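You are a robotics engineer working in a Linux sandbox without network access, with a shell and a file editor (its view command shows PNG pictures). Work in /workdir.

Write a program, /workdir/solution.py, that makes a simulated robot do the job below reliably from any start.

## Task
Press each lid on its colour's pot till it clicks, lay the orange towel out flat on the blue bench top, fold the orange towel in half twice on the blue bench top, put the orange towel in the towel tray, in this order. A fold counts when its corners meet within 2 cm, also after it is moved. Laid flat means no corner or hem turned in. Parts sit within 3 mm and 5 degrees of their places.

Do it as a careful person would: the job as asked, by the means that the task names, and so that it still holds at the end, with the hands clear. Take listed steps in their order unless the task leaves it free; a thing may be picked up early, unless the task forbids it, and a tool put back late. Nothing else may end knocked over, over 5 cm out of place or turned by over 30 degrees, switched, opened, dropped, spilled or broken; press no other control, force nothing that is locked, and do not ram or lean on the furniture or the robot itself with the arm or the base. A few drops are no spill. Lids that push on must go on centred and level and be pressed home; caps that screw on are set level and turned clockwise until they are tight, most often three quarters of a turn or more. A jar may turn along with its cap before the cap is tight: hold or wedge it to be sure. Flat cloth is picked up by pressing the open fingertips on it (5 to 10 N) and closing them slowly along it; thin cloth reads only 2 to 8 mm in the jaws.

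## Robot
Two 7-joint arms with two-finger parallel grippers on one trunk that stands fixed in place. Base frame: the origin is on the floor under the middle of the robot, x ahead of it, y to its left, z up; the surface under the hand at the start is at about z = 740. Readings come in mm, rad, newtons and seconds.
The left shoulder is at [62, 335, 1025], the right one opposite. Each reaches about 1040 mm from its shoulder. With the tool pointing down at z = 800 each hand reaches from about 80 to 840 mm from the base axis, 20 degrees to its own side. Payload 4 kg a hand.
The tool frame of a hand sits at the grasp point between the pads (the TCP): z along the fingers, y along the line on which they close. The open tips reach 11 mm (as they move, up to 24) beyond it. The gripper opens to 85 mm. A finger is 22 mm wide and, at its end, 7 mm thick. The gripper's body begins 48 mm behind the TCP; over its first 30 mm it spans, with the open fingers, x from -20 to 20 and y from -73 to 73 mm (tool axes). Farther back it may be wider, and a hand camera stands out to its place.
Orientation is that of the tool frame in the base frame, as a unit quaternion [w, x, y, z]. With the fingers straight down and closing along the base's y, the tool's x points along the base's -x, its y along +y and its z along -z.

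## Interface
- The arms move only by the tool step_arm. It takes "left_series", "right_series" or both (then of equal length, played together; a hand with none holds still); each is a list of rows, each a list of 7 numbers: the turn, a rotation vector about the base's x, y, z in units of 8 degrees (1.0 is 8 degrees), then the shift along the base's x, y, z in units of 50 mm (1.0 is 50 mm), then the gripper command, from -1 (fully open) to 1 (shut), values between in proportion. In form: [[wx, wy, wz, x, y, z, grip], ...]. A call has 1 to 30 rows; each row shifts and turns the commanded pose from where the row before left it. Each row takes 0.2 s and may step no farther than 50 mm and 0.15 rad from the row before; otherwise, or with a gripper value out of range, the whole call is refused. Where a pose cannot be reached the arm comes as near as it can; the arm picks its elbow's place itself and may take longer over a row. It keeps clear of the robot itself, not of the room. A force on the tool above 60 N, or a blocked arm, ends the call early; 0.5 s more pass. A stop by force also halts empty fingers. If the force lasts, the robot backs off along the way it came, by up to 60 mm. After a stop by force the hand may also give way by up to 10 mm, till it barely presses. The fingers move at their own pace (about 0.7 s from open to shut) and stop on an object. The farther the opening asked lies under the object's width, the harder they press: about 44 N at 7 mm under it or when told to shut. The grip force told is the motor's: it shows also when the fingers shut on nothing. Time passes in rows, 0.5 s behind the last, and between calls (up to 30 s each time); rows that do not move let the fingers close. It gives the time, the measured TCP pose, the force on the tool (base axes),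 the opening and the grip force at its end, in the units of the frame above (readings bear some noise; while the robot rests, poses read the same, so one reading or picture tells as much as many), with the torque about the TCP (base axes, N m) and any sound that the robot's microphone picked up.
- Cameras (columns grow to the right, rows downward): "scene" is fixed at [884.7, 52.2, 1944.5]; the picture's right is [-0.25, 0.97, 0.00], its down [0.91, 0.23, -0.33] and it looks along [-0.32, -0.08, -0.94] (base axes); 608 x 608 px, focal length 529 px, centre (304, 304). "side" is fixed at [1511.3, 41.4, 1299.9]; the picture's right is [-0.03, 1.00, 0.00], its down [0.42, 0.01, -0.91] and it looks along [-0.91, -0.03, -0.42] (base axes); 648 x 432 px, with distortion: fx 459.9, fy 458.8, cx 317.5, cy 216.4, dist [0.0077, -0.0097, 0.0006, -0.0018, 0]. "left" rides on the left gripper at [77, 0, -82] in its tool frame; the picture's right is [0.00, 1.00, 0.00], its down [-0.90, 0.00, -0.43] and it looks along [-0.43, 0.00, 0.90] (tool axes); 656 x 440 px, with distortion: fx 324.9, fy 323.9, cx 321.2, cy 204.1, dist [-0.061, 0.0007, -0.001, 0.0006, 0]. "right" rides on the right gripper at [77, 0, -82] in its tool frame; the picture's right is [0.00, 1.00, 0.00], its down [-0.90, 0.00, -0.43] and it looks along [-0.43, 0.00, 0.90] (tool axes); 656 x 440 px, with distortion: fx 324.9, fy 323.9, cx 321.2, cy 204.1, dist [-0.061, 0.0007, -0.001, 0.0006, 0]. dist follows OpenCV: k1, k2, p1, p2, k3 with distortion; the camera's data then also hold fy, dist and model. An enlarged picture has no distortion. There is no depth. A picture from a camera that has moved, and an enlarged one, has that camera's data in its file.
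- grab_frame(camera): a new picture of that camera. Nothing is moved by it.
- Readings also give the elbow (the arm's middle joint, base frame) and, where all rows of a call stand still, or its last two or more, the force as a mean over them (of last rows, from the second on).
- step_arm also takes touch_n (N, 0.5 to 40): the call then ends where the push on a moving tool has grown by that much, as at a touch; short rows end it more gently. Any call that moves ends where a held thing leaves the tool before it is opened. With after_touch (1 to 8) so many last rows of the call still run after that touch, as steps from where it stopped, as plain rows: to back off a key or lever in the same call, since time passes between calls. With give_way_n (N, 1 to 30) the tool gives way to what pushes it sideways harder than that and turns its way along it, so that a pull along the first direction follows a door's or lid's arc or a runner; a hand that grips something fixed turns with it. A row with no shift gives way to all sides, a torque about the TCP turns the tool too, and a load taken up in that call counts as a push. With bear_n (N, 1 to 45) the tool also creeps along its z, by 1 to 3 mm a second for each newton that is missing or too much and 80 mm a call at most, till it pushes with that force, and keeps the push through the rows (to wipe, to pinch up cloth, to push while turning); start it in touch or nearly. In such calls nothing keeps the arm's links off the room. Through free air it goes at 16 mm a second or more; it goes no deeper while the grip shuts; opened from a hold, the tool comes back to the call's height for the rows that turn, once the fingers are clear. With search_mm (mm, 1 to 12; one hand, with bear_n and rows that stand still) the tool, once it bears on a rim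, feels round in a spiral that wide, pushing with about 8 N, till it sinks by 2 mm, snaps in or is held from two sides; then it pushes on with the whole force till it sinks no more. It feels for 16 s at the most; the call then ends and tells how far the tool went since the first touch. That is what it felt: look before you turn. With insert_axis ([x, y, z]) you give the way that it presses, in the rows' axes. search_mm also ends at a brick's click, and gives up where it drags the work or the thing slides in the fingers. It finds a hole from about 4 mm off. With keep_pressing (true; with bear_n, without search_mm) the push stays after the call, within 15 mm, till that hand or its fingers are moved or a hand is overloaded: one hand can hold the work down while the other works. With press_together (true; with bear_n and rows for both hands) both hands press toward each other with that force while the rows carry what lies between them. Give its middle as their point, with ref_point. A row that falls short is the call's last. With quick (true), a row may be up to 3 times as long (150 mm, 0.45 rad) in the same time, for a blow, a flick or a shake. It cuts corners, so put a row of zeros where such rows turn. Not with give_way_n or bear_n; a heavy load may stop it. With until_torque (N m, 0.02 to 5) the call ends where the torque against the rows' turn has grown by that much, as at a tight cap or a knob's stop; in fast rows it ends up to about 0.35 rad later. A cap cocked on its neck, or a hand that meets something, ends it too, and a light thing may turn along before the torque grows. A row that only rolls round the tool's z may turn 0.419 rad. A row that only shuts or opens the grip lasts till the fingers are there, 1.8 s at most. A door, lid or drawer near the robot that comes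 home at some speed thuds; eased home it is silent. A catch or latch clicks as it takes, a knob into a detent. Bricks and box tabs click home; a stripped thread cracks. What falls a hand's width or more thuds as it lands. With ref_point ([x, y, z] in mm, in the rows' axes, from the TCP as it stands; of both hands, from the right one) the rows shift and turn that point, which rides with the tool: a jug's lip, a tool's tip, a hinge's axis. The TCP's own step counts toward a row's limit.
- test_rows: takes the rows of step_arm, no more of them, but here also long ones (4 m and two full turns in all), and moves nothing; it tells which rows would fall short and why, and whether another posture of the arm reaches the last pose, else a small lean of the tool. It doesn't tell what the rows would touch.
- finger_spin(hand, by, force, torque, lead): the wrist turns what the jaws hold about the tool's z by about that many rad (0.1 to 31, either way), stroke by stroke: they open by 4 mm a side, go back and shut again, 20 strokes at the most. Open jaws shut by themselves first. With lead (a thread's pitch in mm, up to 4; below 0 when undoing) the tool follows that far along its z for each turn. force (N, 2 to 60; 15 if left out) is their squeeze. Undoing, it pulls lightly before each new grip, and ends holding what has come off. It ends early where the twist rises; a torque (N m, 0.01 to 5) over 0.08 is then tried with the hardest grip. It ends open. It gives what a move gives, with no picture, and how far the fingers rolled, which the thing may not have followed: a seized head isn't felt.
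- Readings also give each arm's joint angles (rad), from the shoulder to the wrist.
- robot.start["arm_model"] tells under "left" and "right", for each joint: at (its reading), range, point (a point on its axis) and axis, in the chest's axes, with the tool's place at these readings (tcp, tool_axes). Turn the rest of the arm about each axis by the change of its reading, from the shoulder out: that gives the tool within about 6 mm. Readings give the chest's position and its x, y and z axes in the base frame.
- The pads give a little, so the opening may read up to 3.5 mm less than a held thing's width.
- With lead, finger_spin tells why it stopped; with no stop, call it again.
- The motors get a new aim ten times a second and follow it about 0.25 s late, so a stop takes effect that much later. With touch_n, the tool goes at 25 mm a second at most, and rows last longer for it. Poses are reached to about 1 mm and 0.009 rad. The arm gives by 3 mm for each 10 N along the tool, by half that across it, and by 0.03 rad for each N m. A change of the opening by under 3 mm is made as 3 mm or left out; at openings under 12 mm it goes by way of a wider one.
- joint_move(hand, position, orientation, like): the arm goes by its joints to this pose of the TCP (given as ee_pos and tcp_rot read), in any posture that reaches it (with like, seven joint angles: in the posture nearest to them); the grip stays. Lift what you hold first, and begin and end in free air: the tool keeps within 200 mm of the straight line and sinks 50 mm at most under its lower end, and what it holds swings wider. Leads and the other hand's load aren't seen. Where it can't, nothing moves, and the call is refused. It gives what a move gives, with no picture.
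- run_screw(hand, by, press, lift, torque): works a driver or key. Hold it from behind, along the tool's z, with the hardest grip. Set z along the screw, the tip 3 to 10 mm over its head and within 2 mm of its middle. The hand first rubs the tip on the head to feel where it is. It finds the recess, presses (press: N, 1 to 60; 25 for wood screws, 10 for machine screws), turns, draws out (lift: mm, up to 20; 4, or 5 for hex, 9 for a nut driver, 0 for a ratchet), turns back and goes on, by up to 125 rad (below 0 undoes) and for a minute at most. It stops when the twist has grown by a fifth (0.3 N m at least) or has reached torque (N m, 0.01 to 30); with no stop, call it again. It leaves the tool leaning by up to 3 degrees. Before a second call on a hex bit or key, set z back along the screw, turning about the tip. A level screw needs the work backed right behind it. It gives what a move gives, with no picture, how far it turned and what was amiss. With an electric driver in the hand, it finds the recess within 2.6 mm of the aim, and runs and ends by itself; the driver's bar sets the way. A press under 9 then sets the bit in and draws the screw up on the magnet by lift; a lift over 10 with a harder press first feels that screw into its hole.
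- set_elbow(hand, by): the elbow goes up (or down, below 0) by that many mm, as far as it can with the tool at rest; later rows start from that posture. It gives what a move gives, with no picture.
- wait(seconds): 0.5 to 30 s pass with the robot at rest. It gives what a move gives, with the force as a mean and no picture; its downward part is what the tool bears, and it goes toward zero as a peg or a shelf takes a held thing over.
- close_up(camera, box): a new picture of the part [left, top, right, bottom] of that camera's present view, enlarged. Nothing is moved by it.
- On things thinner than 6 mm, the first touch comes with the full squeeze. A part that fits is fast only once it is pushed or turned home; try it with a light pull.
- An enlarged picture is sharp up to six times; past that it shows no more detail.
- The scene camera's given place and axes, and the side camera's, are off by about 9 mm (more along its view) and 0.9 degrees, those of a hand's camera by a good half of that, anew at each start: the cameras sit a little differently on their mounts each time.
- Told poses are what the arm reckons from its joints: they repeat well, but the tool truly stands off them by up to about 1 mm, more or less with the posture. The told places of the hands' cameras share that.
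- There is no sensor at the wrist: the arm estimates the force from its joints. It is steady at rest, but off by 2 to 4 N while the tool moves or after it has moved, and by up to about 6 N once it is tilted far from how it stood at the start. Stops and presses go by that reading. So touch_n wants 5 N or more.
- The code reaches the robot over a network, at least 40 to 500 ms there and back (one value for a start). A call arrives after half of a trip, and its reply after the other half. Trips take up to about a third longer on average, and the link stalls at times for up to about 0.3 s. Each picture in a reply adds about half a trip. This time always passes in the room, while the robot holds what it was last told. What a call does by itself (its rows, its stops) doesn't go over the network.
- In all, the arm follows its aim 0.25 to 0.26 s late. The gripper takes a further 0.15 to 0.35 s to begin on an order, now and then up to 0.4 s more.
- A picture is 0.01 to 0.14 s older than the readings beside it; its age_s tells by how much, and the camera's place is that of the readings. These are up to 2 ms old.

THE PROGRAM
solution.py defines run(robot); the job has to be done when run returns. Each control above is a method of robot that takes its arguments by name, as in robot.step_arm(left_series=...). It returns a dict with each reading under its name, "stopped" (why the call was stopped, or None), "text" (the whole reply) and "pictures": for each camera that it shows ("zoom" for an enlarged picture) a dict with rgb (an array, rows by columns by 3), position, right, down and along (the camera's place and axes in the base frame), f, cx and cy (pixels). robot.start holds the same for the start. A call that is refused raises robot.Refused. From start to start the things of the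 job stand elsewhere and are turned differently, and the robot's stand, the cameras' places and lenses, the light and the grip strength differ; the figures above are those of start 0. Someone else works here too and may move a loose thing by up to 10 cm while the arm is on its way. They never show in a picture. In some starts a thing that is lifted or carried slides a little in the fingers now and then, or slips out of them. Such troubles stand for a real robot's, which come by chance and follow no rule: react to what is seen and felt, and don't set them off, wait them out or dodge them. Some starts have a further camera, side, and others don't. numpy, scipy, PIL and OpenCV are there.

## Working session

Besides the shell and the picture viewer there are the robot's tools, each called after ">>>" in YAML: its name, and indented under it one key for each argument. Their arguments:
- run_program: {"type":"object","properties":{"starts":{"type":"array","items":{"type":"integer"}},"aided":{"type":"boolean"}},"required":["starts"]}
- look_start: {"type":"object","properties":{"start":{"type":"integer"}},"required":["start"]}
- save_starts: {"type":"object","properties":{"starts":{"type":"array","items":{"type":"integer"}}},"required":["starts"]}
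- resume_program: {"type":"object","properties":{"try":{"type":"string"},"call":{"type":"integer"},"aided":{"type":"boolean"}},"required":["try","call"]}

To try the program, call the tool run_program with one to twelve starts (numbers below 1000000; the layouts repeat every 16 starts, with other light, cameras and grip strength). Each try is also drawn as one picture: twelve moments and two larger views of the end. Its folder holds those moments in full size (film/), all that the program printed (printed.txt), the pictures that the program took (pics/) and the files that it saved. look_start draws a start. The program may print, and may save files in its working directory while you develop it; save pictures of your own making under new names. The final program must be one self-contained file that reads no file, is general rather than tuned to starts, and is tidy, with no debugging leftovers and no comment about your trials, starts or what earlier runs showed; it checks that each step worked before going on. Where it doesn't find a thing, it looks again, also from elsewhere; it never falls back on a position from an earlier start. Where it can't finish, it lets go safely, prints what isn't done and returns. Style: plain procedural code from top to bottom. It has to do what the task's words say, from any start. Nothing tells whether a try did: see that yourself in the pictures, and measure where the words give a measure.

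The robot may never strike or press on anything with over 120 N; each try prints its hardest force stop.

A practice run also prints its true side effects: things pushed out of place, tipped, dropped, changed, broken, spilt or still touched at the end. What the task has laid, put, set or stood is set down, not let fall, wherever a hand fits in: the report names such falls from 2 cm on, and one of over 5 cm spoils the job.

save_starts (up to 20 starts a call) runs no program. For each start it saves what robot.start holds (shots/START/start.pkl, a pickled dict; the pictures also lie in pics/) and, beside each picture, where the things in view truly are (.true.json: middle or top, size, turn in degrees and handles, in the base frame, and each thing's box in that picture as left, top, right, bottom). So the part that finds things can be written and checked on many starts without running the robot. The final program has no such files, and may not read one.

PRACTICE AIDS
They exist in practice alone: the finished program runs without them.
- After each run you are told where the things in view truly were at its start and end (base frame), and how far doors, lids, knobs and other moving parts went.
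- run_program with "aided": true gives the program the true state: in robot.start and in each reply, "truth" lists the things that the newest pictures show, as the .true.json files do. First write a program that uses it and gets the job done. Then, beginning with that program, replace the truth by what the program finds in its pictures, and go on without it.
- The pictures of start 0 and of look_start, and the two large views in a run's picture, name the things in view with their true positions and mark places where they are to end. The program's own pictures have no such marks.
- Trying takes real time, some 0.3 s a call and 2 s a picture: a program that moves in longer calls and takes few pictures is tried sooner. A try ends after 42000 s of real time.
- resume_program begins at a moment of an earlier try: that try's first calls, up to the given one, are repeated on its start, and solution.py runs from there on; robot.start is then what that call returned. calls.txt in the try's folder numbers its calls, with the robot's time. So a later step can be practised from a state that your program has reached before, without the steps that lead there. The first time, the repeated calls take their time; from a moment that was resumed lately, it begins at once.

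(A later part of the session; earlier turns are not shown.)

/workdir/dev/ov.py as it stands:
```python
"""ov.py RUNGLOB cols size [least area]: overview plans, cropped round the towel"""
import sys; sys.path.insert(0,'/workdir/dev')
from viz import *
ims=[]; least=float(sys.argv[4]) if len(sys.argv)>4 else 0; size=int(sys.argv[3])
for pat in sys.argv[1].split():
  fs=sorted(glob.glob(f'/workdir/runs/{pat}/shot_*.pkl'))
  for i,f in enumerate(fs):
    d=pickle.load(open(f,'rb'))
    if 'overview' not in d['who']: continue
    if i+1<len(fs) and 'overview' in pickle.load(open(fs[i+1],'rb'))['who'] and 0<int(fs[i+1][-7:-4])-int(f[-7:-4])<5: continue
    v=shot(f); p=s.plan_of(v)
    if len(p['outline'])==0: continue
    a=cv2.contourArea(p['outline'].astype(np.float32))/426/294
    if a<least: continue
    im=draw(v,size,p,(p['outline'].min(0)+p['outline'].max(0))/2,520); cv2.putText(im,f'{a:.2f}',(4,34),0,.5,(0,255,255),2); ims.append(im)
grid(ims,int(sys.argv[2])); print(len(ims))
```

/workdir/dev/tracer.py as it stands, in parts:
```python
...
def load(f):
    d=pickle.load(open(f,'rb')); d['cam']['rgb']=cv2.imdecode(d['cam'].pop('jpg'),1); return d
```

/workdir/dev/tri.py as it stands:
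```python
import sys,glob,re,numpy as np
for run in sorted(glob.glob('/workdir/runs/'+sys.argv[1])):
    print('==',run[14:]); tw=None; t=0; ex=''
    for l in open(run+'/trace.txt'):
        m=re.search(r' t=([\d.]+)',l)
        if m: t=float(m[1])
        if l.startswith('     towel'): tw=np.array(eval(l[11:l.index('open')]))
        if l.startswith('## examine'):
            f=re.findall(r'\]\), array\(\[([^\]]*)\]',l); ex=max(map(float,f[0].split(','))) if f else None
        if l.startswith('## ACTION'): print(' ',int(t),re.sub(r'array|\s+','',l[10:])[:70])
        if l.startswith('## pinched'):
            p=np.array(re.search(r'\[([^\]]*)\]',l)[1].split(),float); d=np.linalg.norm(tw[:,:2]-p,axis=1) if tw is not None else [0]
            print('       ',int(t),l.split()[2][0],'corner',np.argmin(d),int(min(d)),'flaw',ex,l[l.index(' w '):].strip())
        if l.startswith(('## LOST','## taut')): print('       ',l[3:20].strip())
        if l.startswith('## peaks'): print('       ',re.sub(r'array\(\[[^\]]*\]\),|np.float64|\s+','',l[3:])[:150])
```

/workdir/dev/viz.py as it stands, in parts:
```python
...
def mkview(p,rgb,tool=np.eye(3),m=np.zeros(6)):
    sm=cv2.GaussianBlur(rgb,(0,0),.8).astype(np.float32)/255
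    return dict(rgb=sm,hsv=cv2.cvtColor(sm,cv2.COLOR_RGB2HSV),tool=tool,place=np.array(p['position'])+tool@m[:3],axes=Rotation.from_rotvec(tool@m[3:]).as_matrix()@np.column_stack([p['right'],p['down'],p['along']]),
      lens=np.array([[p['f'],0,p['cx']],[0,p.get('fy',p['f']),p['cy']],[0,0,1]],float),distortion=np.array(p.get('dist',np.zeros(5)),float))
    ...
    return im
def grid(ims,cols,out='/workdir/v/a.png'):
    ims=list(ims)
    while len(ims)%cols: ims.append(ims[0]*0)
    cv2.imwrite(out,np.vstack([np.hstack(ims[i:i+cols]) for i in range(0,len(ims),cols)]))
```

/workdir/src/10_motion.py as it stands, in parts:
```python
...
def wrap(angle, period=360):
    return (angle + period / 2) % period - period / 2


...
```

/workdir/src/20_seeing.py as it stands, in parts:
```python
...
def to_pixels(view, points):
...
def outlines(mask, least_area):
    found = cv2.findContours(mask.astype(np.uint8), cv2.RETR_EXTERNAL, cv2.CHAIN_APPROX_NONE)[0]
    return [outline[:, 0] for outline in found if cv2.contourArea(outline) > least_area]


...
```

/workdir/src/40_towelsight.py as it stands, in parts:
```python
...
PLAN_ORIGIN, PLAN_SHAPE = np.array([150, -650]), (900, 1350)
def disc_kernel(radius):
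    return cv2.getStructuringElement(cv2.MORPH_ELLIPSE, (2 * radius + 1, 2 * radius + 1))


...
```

```bash
cd /workdir; python3 dev/tri.py '012*' | head -220
```

```text
== 012_start0
  24 triangle
        44 l corner 3 5 flaw 0.54 w 2.8 g 5.2 lean 0
        79 r corner 0 1 flaw 1.49 w 2.8 g 9.3 lean 0
        taut True 372 [-0
        peaksleft[425.65.][(0.5,(0.99),238),(1.2,(0.38),360),(1.5,(-0.12),392),(1.5,(0.29),410),(1.7,(-0.48),97),(1.9,(0.87),80),(2.7,(-0.62),265),(2.8,(-0.37
        123 r corner 2 9 flaw 0.4 w 1.0 g 1.7 lean 1
        144 r corner 2 11 flaw 0.61 w 1.0 g 2.3 lean 12
        166 r corner 2 6 flaw 0.48 w 2.4 g 5.0 lean 8
        LOST
  193 triangle
        210 l corner 1 55 flaw 0.88 w 2.8 g 9.4 lean 10
        240 r corner 3 21 flaw 0.75 w 2.8 g 43.3 lean 1
        taut False 386 [
        peaksleft[426.81.][(0.7,(0.94),202),(0.9,(-0.24),257),(1.2,(0.43),364),(1.5,(-0.42),89),(1.5,(-0.58),52),(2.5,(1.0),286)]
  280 triangle
        306 r corner 0 9 flaw 0.6 w 2.4 g 8.7 lean 0
        340 l corner 2 58 flaw 1.62 w 5.2 g 11.4 lean 0
        taut False 389 [
        peaksright[425.-276.][(0.5,(0.99),223),(1.5,(0.81),73),(1.5,(0.69),158),(1.6,(0.66),377),(1.7,(0.1),59),(1.8,(0.72),34),(2.3,(-0.57),293)]
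        382 l corner 1 4 flaw 0.42 w 3.1 g 5.4 lean 22
        taut False 229 [
  413 draw
  439 ('hem',[(([369.,23.]),1.0),(([355.,-257.]),0.5)])
        465 r corner 0 4 flaw 0.32 w 2.1 g 0.9 lean 0
        LOST
== 012_start1
  21 triangle
        41 l corner 3 5 flaw 0.47 w 2.9 g 7.3 lean 1
        71 r corner 1 9 flaw 1.53 w 4.3 g 36.9 lean 1
        taut False 386 [-
        peaksleft[426.229.][(0.5,(0.99),236),(1.2,(0.45),383),(1.5,(0.57),142),(1.5,(0.76),79),(1.7,(0.88),67),(2.0,(-0.51),267)]
        113 r corner 2 10 flaw 0.54 w 3.6 g 11.7 lean 20
        taut False 230 [-
  142 draw
        190 l corner 3 123 flaw 0.54 w 2.9 g 5.7 lean 0
        190 r corner 1 121 flaw 0.54 w 3.6 g 11.4 lean 19
        LOST fold
== 012_start2
  23 ('hem',[(([714.,72.]),1.2),(([513.,201.]),0.4)])
        43 l corner 3 4 flaw 0.36 w 2.8 g 6.1 lean 1
        60 r corner 2 32 flaw 0.81 w 2.4 g 11.0 lean 14
        taut True 189 [ 1
  90 draw
  119 ('hem',[(([787.,172.]),0.5),(([794.,-96.]),2.0)])
        145 r corner 1 11 flaw 1.71 w 2.8 g 5.3 lean 11
        167 l corner 0 7 flaw 0.39 w 1.8 g 2.0 lean 9
        LOST
  196 triangle
        221 r corner 0 14 flaw 0.44 w 1.8 g 1.9 lean 1
        LOST
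  239 triangle
        263 r corner 0 10 flaw 0.47 w 3.1 g 7.2 lean 1
        293 l corner 2 51 flaw 0.46 w 3.8 g 25.1 lean 0
        taut False 381 [-
        peaksright[426.-138.][(1.2,(0.95),144),(1.2,(0.56),84),(1.3,(0.8),41),(1.3,(0.98),135),(1.7,(-0.54),320),(2.1,(0.98),386),(2.5,(1.0),44)]
== 012_start3
  20 triangle
        38 l corner 3 3 flaw 0.67 w 3.9 g 7.8 lean 0
        68 r corner 0 52 flaw 0.43 w 4.3 g 11.0 lean 0
        taut True 359 [-0
        peaksleft[325.206.][(0.6,(0.98),225),(1.5,(0.52),134),(1.5,(0.85),66),(1.9,(0.71),71),(2.1,(0.64),454),(2.7,(1.0),326)]
        110 r corner 2 8 flaw 0.46 w 1.2 g 1.5 lean 1
        130 r corner 2 8 flaw 0.44 w 3.5 g 10.1 lean 2
        taut False 222 [
  159 ('hem',[(([586.,-92.]),0.5),(([538.,137.]),0.5)])
        172 l corner 0 7 flaw 0.4 w 1.2 g 41.8 lean 1
        192 l corner 0 7 flaw 0.3 w 2.3 g 10.3 lean 0
        217 r corner 1 7 flaw 0.35 w 2.7 g 4.2 lean 0
        taut False 224 [
  247 draw
  274 ('hem',[(([369.,206.]),0.3),(([327.,-82.]),0.6)])
        299 r corner 1 6 flaw 1.04 w 7.0 g 22.3 lean 0
        320 l corner 0 14 flaw 0.33 w 3.1 g 14.0 lean 1
        taut False 231 [-
  351 draw
== 012_start4
  20 triangle
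        39 l corner 3 6 flaw 0.93 w 6.4 g 9.1 lean 0
        73 r corner 1 71 flaw 1.34 w 4.0 g 4.0 lean 1
        taut False 389 [
        peaksleft[375.181.][(0.6,(0.99),219),(1.2,(-0.81),143),(1.9,(0.84),405),(1.9,(0.95),74),(2.4,(-0.38),361),(2.9,(0.83),37)]
        115 r corner 2 10 flaw 0.49 w 1.5 g 1.4 lean 0
        130 r corner 2 7 flaw 0.46 w 0.0 g 18.7 lean 0
        146 r corner 2 6 flaw 0.59 w 0.0 g 18.8 lean 1
        162 r corner 2 6 flaw 0.43 w 0.0 g 18.8 lean 0
  179 ('hem',[(([596.,150.]),0.7),(([380.,234.]),2.0)])
        200 l corner 3 48 flaw 1.5 w 3.3 g 4.7 lean 0
        221 r corner 2 8 flaw 0.5 w 1.5 g 1.7 lean 0
        240 r corner 2 10 flaw 0.61 w 2.9 g 3.6 lean 4
        taut True 182 [-0
  271 draw
  298 ('hem',[(([370.,-211.]),0.7),(([365.,78.]),2.0)])
        318 l corner 3 24 flaw 1.95 w 4.4 g 3.4 lean 0
        339 r corner 2 5 flaw 0.42 w 3.3 g 3.8 lean 0
        taut False 226 [-
  370 draw
== 012_start5
  24 triangle
        45 r corner 0 46 flaw 0.83 w 3.9 g 34.8 lean 0
        79 l corner 2 10 flaw 0.98 w 3.1 g 6.2 lean 1
        taut True 349 [-0
        peaksright[375.-230.][(0.5,(0.92),220),(1.2,(0.79),357),(1.5,(-0.75),126),(1.6,(-0.28),91),(2.2,(0.95),73),(2.6,(-0.61),308),(3.6,(-0.08),44)]
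        120 l corner 1 9 flaw 0.39 w 2.7 g 9.2 lean 10
        taut False 231 [-
  148 triangle
        171 r corner 3 8 flaw 0.49 w 3.1 g 5.4 lean 0
        204 l corner 1 8 flaw 0.57 w 3.1 g 8.6 lean 0
        taut False 390 [-
        peaksright[376.-250.][(0.6,(0.99),249),(1.2,(0.1),347),(1.5,(0.83),406),(1.6,(0.64),38),(1.7,(0.71),121),(1.9,(0.57),67),(1.9,(0.85),63),(2.0,(0.99),3
        243 l corner 2 8 flaw 0.48 w 1.2 g 1.1 lean 4
        260 l corner 2 9 flaw 0.55 w 1.6 g 34.6 lean 8
        275 l corner 2 4 flaw 0.64 w 2.0 g 34.8 lean 14
        taut False 228 [
  303 draw
  329 ('hem',[(([744.,-219.]),0.4),(([742.,64.]),0.7)])
        345 l corner 1 8 flaw 0.59 w 2.7 g 7.2 lean 5
        364 r corner 0 9 flaw 0.39 w 0.8 g 1.8 lean 0
        387 r corner 0 9 flaw 0.58 w 2.7 g 5.8 lean 1
        taut False 221 [
  417 draw
== 012_start6
  23 triangle
        49 r corner 2 18 flaw 1.36 w 10.5 g 25.0 lean 1
        85 l corner 0 37 flaw 2.02 w 7.6 g 11.6 lean 0
        taut False 385 [-
        peaksright[376.-206.][(0.4,(-0.32),333),(0.6,(1.0),186),(1.4,(-0.15),57),(1.5,(0.89),391),(2.1,(-0.64),285),(2.1,(-0.98),98)]
  129 triangle
        148 l corner 1 9 flaw 0.38 w 3.2 g 2.8 lean 0
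        186 r corner 3 10 flaw 1.26 w 4.3 g 4.9 lean 0
        taut False 388 [
        peaksleft[375.182.][(0.4,(1.0),184),(1.7,(0.99),47),(2.2,(0.99),316),(2.4,(0.87),426),(2.6,(0.91),51)]
  223 triangle
        237 l corner 0 8 flaw 0.41 w 0.0 g 20.5 lean 1
        253 l corner 0 8 flaw 0.41 w 0.0 g 20.0 lean 0
        270 l corner 0 8 flaw 0.34 w 1.1 g 24.5 lean 1
        287 l corner 0 7 flaw 0.31 w 0.0 g 20.3 lean 0
        310 r corner 3 22 flaw 1.36 w 4.1 g 25.1 lean 0
        345 l corner 0 11 flaw 0.46 w 4.9 g 3.2 lean 0
        taut True 351 [ 0
        peaksright[374.-189.][(1.4,(0.62),116),(1.5,(0.36),394),(1.5,(0.03),373),(1.8,(0.02),361),(1.9,(-0.59),210),(2.3,(-0.54),49),(3.7,(1.0),78)]
  390 ('hem',[(([299.,172.]),1.0),(([550.,172.]),2.0)])
        418 r corner 1 35 flaw 2.15 w 3.2 g 3.0 lean 0
        440 l corner 0 9 flaw 0.43 w 5.1 g 2.7 lean 0
        taut True 176 [ 1
  470 ('hem',[(([634.,-149.]),1.0),(([599.,76.]),2.0)])
        491 l corner 3 31 flaw 2.1 w 3.5 g 3.7 lean 0
        512 r corner 2 6 flaw 0.84 w 4.9 g 4.5 lean 1
        taut True 163 [ 1
== 012_start8
  30 triangle
        55 r corner 0 47 flaw 1.28 w 4.1 g 8.1 lean 0
        91 l corner 2 7 flaw 1.0 w 7.8 g 15.6 lean 1
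        taut True 356 [-1
        peaksright[325.-301.][(0.4,(0.92),241),(1.3,(0.99),340),(1.4,(0.9),61),(1.5,(0.73),82),(1.6,(-0.94),159),(2.3,(-0.51),298),(2.5,(0.7),356)]
        129 l corner 1 5 flaw 0.38 w 2.2 g 39.8 lean 8
        taut False 229 [-
  158 triangle
        177 r corner 3 19 flaw 0.58 w 3.0 g 8.4 lean 0
        212 l corner 1 21 flaw 0.95 w 3.3 g 4.3 lean 1
        taut False 391 [-
        peaksright[324.-319.][(0.5,(-0.05),339),(0.6,(0.98),235),(1.2,(0.72),68),(1.2,(0.35),402),(2.0,(0.98),305),(2.5,(0.8),39),(2.6,(0.62),66),(2.9,(0.86),
        253 l corner 2 8 flaw 0.56 w 1.5 g 0.9 lean 1
        268 l corner 2 7 flaw 0.44 w 0.0 g 32.3 lean 1
        290 l corner 2 8 flaw 0.54 w 1.1 g 1.2 lean 1
        312 l corner 2 9 flaw 0.65 w 3.0 g 5.0 lean 0
        taut False 224 [-
  342 draw
  371 ('hem',[(([287.,-260.]),1.0),(([280.,9.]),0.6)])
        396 l corner 2 5 flaw 0.42 w 3.0 g 5.3 lean 1
        427 r corner 3 27 flaw 0.58 w 3.7 g 6.5 lean 0
        taut True 195 [-1
  457 draw
```

```bash
cd /workdir; cat > dev/pstat.py <<'EOF'
import sys,glob,re,numpy as np
rows=[]
for run in sorted(glob.glob('/workdir/runs/'+sys.argv[1])):
    tw=None; pre=None; ex=None; q=None
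    L=open(run+'/trace.txt').read().split('\n')
    for i,l in enumerate(L):
        if l.startswith('     towel'): tw=np.array(eval(l[11:l.index('open')]))
        if l.startswith('## examine'):
            f=re.findall(r'\]\), array\(\[([^\]]*)\]',l); ex=max(map(float,f[0].split(','))) if f else 9; pre=tw
        if re.match(r'\d+ step pinch',l) and 'bear' in l:
            m=re.match(r'\s+(\w) (\[.*?\]) F=(\[.*?\]) w=(\S+) g=(\S+)',L[i+1]); q=(eval(m[2]),eval(m[3]))
        if l.startswith('## pinched') and pre is not None:
            p=np.array(re.search(r'\[([^\]]*)\]',l)[1].split(),float); d=np.linalg.norm(pre[:,:2]-p,axis=1); k=np.argmin(d)
            w=float(l.split(' w ')[1].split()[0])
            if ex<1.0: rows.append((round(d[k]),k,pre[k,2]-740,w,ex,q[0][2],q[1][2],l.split()[-1],run[-10:]))
            pre=None
for r in sorted(rows): print(*r)
EOF
python3 dev/pstat.py '01[12]*'; grep -h "real=" runs/006_start1/trace.txt | tail -1;  grep -h "real=" runs/005_start5/trace.txt | tail -1; nproc
```

```text
7 3 1 6.4 0.93 765.5 8.9 0 012_start4
10 3 1 3.9 0.67 765.1 9.3 0 012_start3
16 0 3 3.1 0.33 765.4 9.7 1 012_start3
16 3 25 2.8 0.75 765.4 8.8 1 012_start0
17 3 1 3.5 0.97 766.3 6.9 0 011_start4
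18 0 1 4.9 0.46 765.6 9.1 0 012_start6
19 3 1 3.1 0.66 765.5 6.6 1 011_start3
21 0 1 3.1 0.47 767.0 8.9 1 012_start2
21 0 3 1.8 0.44 767.1 9.0 1 012_start2
22 1 4 3.9 0.95 766.0 7.7 0 011_start5
23 0 2 6.6 0.91 765.8 6.8 0 011_start0
23 1 1 2.2 0.38 766.4 9.9 8 012_start8
23 1 1 3.3 0.95 767.0 8.9 1 012_start8
23 2 5 2.4 0.81 766.9 8.8 14 012_start2
24 0 1 1.2 0.4 764.5 9.3 1 012_start3
24 0 1 2.3 0.3 764.8 8.4 0 012_start3
24 0 8 2.4 0.6 765.3 10.2 0 012_start0
24 0 13 0.8 0.39 765.2 9.7 0 012_start5
24 1 7 3.1 0.57 766.1 8.8 0 012_start5
24 1 8 3.1 0.42 767.4 9.9 22 012_start0
24 2 2 1.5 0.56 765.8 9.3 1 012_start8
24 2 2 3.8 0.53 766.8 7.6 0 011_start0
24 3 1 2.8 0.36 765.6 10.2 1 012_start2
24 3 1 3.5 0.63 768.5 7.0 6 011_start6
25 0 1 1.8 0.39 766.3 8.5 9 012_start2
25 0 6 2.1 0.32 765.4 8.6 0 012_start0
25 1 1 2.7 0.35 765.5 8.9 0 012_start3
25 1 3 2.7 0.39 766.8 9.4 10 012_start5
25 2 1 0.0 0.44 765.5 10.2 1 012_start8
25 3 1 2.8 0.54 765.3 9.4 0 012_start0
25 3 1 2.9 0.47 765.5 9.7 1 012_start1
25 3 1 3.0 0.58 765.4 9.8 0 012_start8
26 0 4 1.1 0.34 765.6 9.4 1 012_start6
26 0 7 2.7 0.58 765.2 9.0 1 012_start5
26 2 1 1.1 0.54 765.6 8.9 1 012_start8
26 2 1 1.2 0.46 765.7 9.5 1 012_start3
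26 2 1 2.0 0.64 766.3 9.9 14 012_start5
26 2 1 3.0 0.42 765.7 8.9 1 012_start8
26 2 1 3.5 0.44 765.9 9.1 2 012_start3
26 2 2 3.0 0.65 765.5 8.7 0 012_start8
26 2 2 3.3 0.42 764.9 8.7 0 012_start4
26 2 3 0.0 0.59 764.0 9.7 1 012_start4
26 2 3 1.2 0.48 766.1 9.0 4 012_start5
26 3 7 3.1 0.49 765.2 8.9 0 012_start5
27 0 1 5.1 0.43 765.5 9.3 0 012_start6
27 1 1 2.7 0.59 765.9 10.0 5 012_start5
27 1 1 3.2 0.38 765.7 9.2 0 012_start6
27 2 1 0.0 0.46 764.3 9.5 0 012_start4
27 2 1 1.0 0.4 765.3 9.1 1 012_start0
27 2 1 2.9 0.61 764.8 9.3 4 012_start4
27 2 1 3.6 0.54 767.9 10.3 20 012_start1
27 2 1 4.9 0.84 767.0 9.7 1 012_start6
27 2 2 1.5 0.5 764.4 8.7 0 012_start4
28 0 6 0.0 0.31 765.3 9.0 0 012_start6
28 0 6 0.0 0.41 765.3 9.3 1 012_start6
28 2 1 1.0 0.61 766.8 8.0 12 012_start0
28 2 1 1.6 0.55 766.6 9.0 8 012_start5
28 2 1 2.4 0.48 765.8 8.8 8 012_start0
28 2 2 0.0 0.43 764.2 9.0 0 012_start4
28 2 2 1.5 0.49 764.4 10.2 0 012_start4
28 2 2 3.1 0.98 766.2 8.8 1 012_start5
29 0 5 0.0 0.41 765.4 8.4 0 012_start6
31 0 15 2.3 0.78 765.8 7.2 0 011_start5
31 1 1 3.5 0.68 766.7 6.7 0 011_start3
31 2 1 3.9 0.45 765.5 6.7 0 011_start3
32 0 11 4.0 0.87 768.2 7.2 1 011_start1
32 3 15 3.7 0.58 766.0 8.9 0 012_start8
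33 0 12 0.0 0.35 765.0 7.8 0 011_start4
33 1 1 2.8 0.45 765.3 7.6 0 011_start0
34 0 1 1.6 0.3 765.7 6.9 0 011_start3
34 1 1 0.7 0.37 767.0 6.8 0 011_start8
34 1 1 1.5 0.4 767.3 6.3 0 011_start8
34 3 1 2.8 0.39 765.8 7.0 0 011_start2
35 0 1 0.4 0.33 765.7 7.9 0 011_start3
35 0 1 2.4 0.39 765.4 7.5 0 011_start0
35 0 1 2.7 0.3 765.4 8.3 1 011_start3
35 0 8 2.0 0.53 765.6 7.2 1 011_start4
35 0 9 0.9 0.36 765.7 6.0 0 011_start4
35 1 17 3.2 0.4 767.3 6.8 0 011_start6
35 2 1 0.0 0.54 765.3 7.9 1 011_start0
35 3 1 2.9 0.48 765.6 7.0 0 011_start1
35 3 8 2.3 0.37 765.7 6.0 0 011_start3
36 0 1 0.0 0.29 766.0 6.8 4 011_start5
36 0 1 0.0 0.35 786.5 5.9 1 011_start6
36 0 1 0.0 0.38 783.5 6.7 1 011_start6
36 0 1 0.0 0.39 788.9 7.6 1 011_start6
36 0 1 1.9 0.95 766.8 7.8 0 011_start6
36 0 1 2.7 0.41 766.6 7.1 7 011_start5
36 2 1 1.8 0.51 765.1 7.0 1 011_start0
36 2 1 2.3 0.59 767.2 8.5 28 011_start1
36 3 1 3.1 0.47 766.2 6.7 0 011_start0
37 2 5 0.0 0.52 764.9 7.8 0 011_start3
37 3 2 2.3 0.48 765.5 7.5 0 011_start5
38 1 1 3.3 0.89 767.4 6.8 0 011_start8
38 2 1 4.0 0.38 765.9 7.3 16 011_start4
38 2 3 2.7 0.45 765.0 7.1 0 011_start3
40 1 3 4.4 0.43 766.6 8.4 0 011_start4
42 3 7 2.4 0.95 765.8 7.0 1 011_start4
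43 3 3 1.9 0.33 767.0 6.6 0 011_start8
51 0 1 3.9 0.83 770.2 9.1 0 012_start5
51 2 1 3.8 0.46 766.7 9.0 0 012_start2
59 1 4 2.8 0.88 768.2 9.0 10 012_start0
60 0 14 4.3 0.43 767.1 8.1 0 012_start3
63 1 18 5.9 0.78 767.4 6.5 0 011_start8
36 step_arm go {'left_series': 11} t=63.8 real=167
2grep: runs/005_start5/trace.txt: No such file or directory
```

```bash
cd /workdir; python3 - <<'EOF'
import cv2,numpy as np
ims=[]
for n in (0,1,2,3,4,5,22,25,27,29,30,31):
    im=cv2.imread(f'shots/{n}/pics/000_left.png'); im=cv2.resize(im,(400,268),interpolation=cv2.INTER_AREA); cv2.putText(im,str(n),(4,16),0,.5,(0,255,255),2); ims.append(im)
cv2.imwrite('v/a.png',np.vstack([np.hstack(ims[i:i+4]) for i in range(0,12,4)]))
EOF
ls shots/0/pics; python3 dev/ov.py '012*' 6 260 0.0 ; cp v/a.png v/b.png;  python3 - <<'EOF'
import cv2,numpy as np
ims=[]
for n in (0,1,2,3,4,5,22,25,27,29,30,31):
    im=cv2.imread(f'/workdir/shots/{n}/pics/000_scene.png'); h,w=im.shape[:2]; im=cv2.resize(im[h//6:h*5//6,w//8:w*7//8],(400,356),interpolation=cv2.INTER_AREA); cv2.putText(im,str(n),(4,16),0,.5,(0,255,255),2); ims.append(im)
cv2.imwrite('/workdir/v/a.png',np.vstack([np.hstack(ims[i:i+4]) for i in range(0,12,4)]))
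EOF
```

```text
000_left.json
000_left.png
000_left.true.json
000_right.json
000_right.png
000_right.true.json
000_scene.json
000_scene.png
000_scene.true.json
000_side.json
000_side.png
000_side.true.json
38
```

View /workdir/v/a.png

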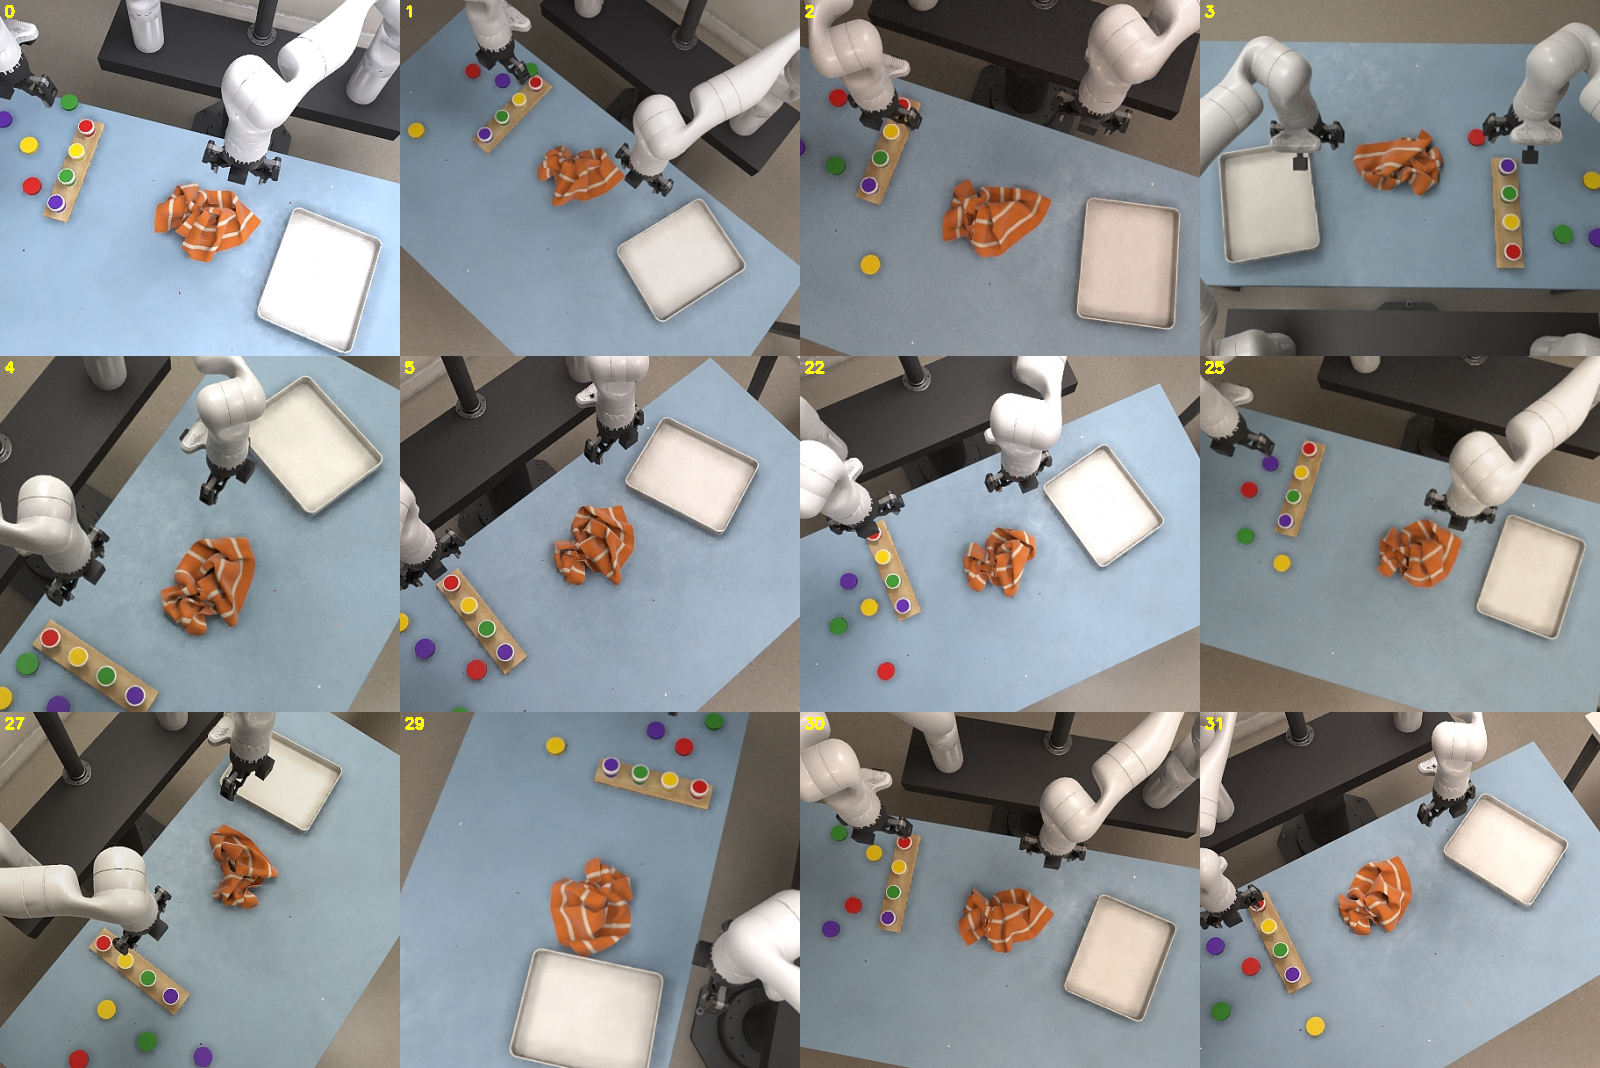

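View /workdir/v/b.png

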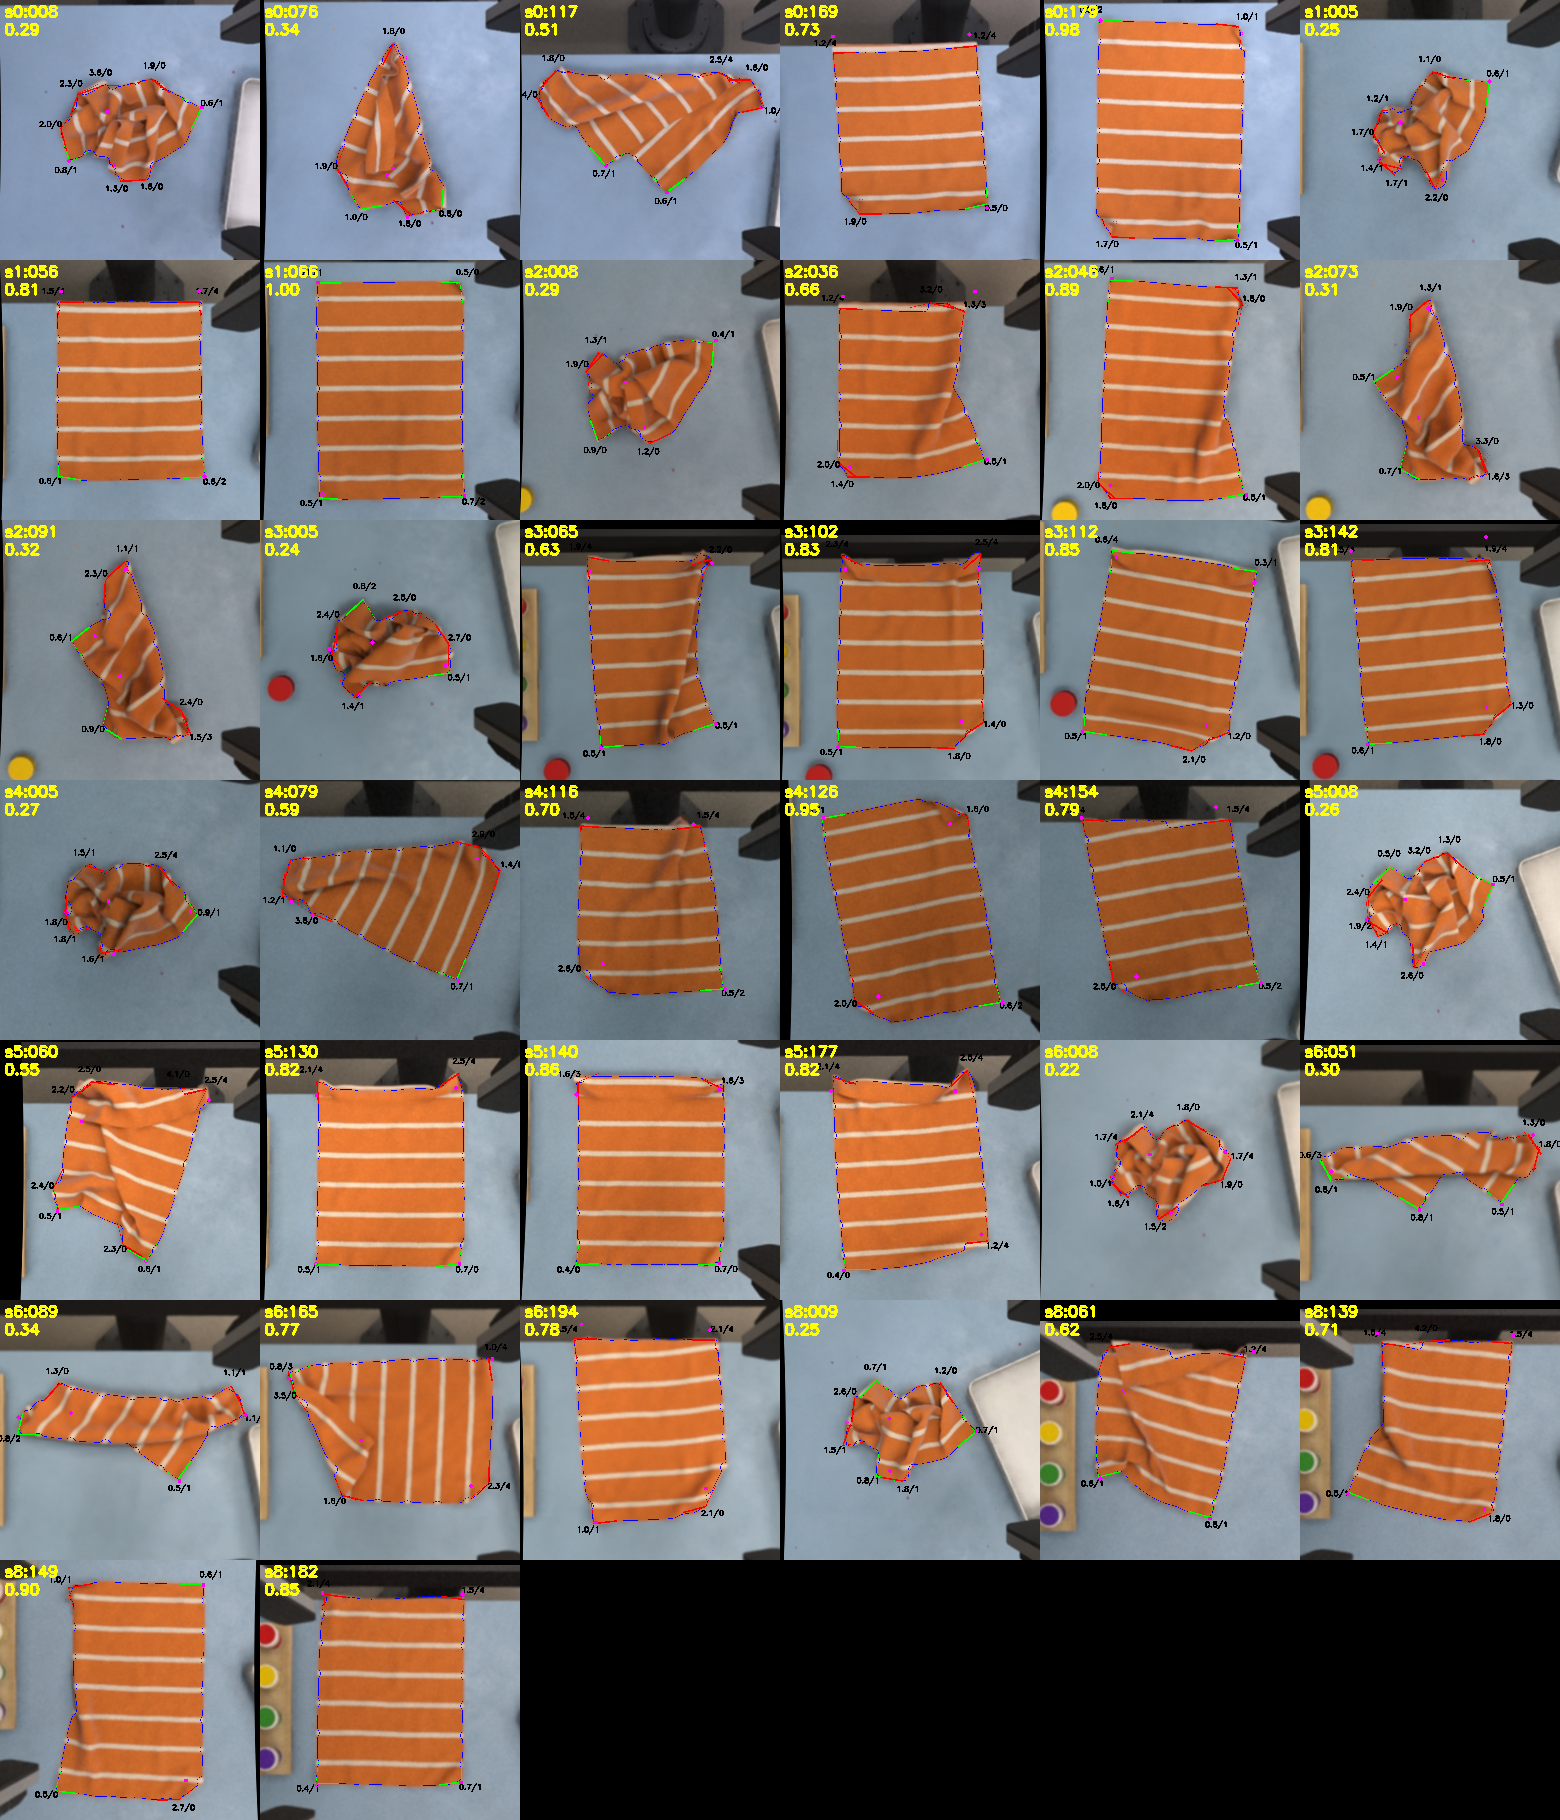

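```bash
cd /workdir; cp -r src src_old1; cat > dev/traytest.py <<'EOF'
import sys; sys.path.insert(0,'/workdir/dev')
from viz import *
from PIL import Image
def from_above(view,z):
    rows, columns = (size // 5 for size in s.PLAN_SHAPE)
    cells = np.stack(np.mgrid[:rows, :columns], -1) * 5 + 2 + s.PLAN_ORIGIN
    pixels = s.to_pixels(view, np.dstack([cells, np.full((rows, columns), z)])).reshape(rows, columns, 2)
    pixels = cv2.resize(pixels.astype(np.float32), s.PLAN_SHAPE[::-1])
    return cv2.remap(view["rgb"], pixels, None, cv2.INTER_LINEAR)
def tones(rgb):
    red,green,blue=np.moveaxis(np.log(rgb+0.02),-1,0)
    blueness=blue-red
    lit=rgb.max(-1)>0.2
    cut=np.percentile(blueness[lit],75)
    bench=lit&(np.abs(blueness-cut)<0.08)
    return blueness-np.median(blueness[bench]),green-np.median(green[bench])
ims=[]
for n in list(range(34)):
  for cam in sys.argv[1].split(','):
    p=json.load(open(f'shots/{n}/pics/000_{cam}.json')); p=p.get('camera',p) if 'position' not in p else p
    v=mkview(p,np.array(Image.open(f'shots/{n}/pics/000_{cam}.png').convert('RGB')))
    T={t['name']:t for t in json.load(open(f'shots/{n}/pics/000_scene.true.json'))['things']}
    rgb=from_above(v,775); b,g=tones(rgb)
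    pale=(b<-0.14)&(b>-0.7)&(g>-0.05)
    res=[]
    for o in s.outlines(cv2.morphologyEx(pale.astype(np.uint8),cv2.MORPH_OPEN,s.disc_kernel(1)),30000):
        c,sz,a=cv2.minAreaRect((o[:,::-1]+s.PLAN_ORIGIN).astype(np.float32)); res.append((np.round(np.array(c)-T['tray']['top'][:2]),np.round(sz),round(s.wrap(a-T['tray']['yaw'],90))))
    P=lambda q:tuple(np.round(np.array(q[:2])-s.PLAN_ORIGIN).astype(int))
    print(n,cam,res,'tray tone',b[P(T['tray']['top'])].round(2),g[P(T['tray']['top'])].round(2))
    im=(rgb[...,::-1]*255).astype(np.uint8); im[pale]=im[pale]//2+np.array([0,127,0],np.uint8); ims.append(cv2.resize(im,(270,180),interpolation=cv2.INTER_AREA))
grid(ims,6)
EOF
python3 dev/traytest.py left | cut -c1-150
```

```text
0 left [(array([ 2., -5.]), array([239., 299.]), 0)] tray tone -0.28 0.4
1 left [(array([-2.,  6.]), array([247., 307.]), 0)] tray tone -0.27 0.39
2 left [(array([-3.,  1.]), array([303., 242.]), 0)] tray tone -0.28 0.35
3 left [(array([33.,  8.]), array([244., 245.]), 0)] tray tone -0.29 0.3
4 left [(array([10., -3.]), array([243., 301.]), -1)] tray tone -0.28 0.41
5 left [(array([-7.,  2.]), array([306., 244.]), 1)] tray tone -0.27 0.39
6 left [(array([  7., -10.]), array([304., 213.]), -1)] tray tone -0.28 0.39
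7 left [(array([-11.,  -8.]), array([236., 301.]), 1)] tray tone -0.29 0.35
8 left [(array([ 7., 13.]), array([312., 248.]), 0)] tray tone -0.27 0.35
9 left [(array([4., 2.]), array([246., 307.]), 1)] tray tone -0.24 0.31
10 left [(array([ 1., -2.]), array([239., 300.]), 0)] tray tone -0.28 0.34
11 left [(array([2., 4.]), array([298., 238.]), 0)] tray tone -0.23 0.31
12 left [(array([-10.,   5.]), array([243., 309.]), -1)] tray tone -0.24 0.38
13 left [(array([-3.,  0.]), array([291., 233.]), 0)] tray tone -0.29 0.29
14 left [(array([-17.,  -4.]), array([236., 273.]), 0)] tray tone -0.26 0.33
15 left [(array([ 2., -2.]), array([296., 241.]), 0)] tray tone -0.25 0.3
16 left [(array([-2., -3.]), array([240., 302.]), -1)] tray tone -0.27 0.35
17 left [(array([ -3., -19.]), array([209., 296.]), 0)] tray tone -0.28 0.34
18 left [(array([ -5., -11.]), array([296., 235.]), -1)] tray tone -0.21 0.35
19 left [(array([33.,  2.]), array([240., 241.]), 0)] tray tone -0.27 0.28
20 left [(array([10., -4.]), array([239., 298.]), 0)] tray tone -0.25 0.39
21 left [(array([ 4., -9.]), array([294., 235.]), 0)] tray tone -0.27 0.35
22 left [(array([ -2., -10.]), array([294., 234.]), 0)] tray tone -0.17 0.13
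23 left [(array([ 4., 10.]), array([246., 309.]), 0)] tray tone -0.29 0.4
24 left [(array([3., 6.]), array([302., 242.]), 0)] tray tone -0.29 0.36
25 left [(array([-3., 14.]), array([248., 309.]), 0)] tray tone -0.24 0.33
26 left [(array([ 8., -3.]), array([240., 305.]), 0)] tray tone -0.33 -1.25
27 left [(array([-2.,  1.]), array([296., 244.]), 0)] tray tone -0.22 0.33
28 left [(array([-8., -2.]), array([244., 307.]), 0)] tray tone -0.28 0.37
29 left [(array([-2., -5.]), array([295., 235.]), 0)] tray tone -0.29 0.36
30 left [(array([-13.,  -2.]), array([241., 273.]), 0)] tray tone -0.29 0.36
31 left [(array([-5., -6.]), array([302., 244.]), 0)] tray tone -0.12 0.21
32 left [(array([-2., -8.]), array([235., 295.]), 0)] tray tone -0.28 0.38
33 left [(array([2., 0.]), array([242., 302.]), 1)] tray tone -0.26 0.41
```

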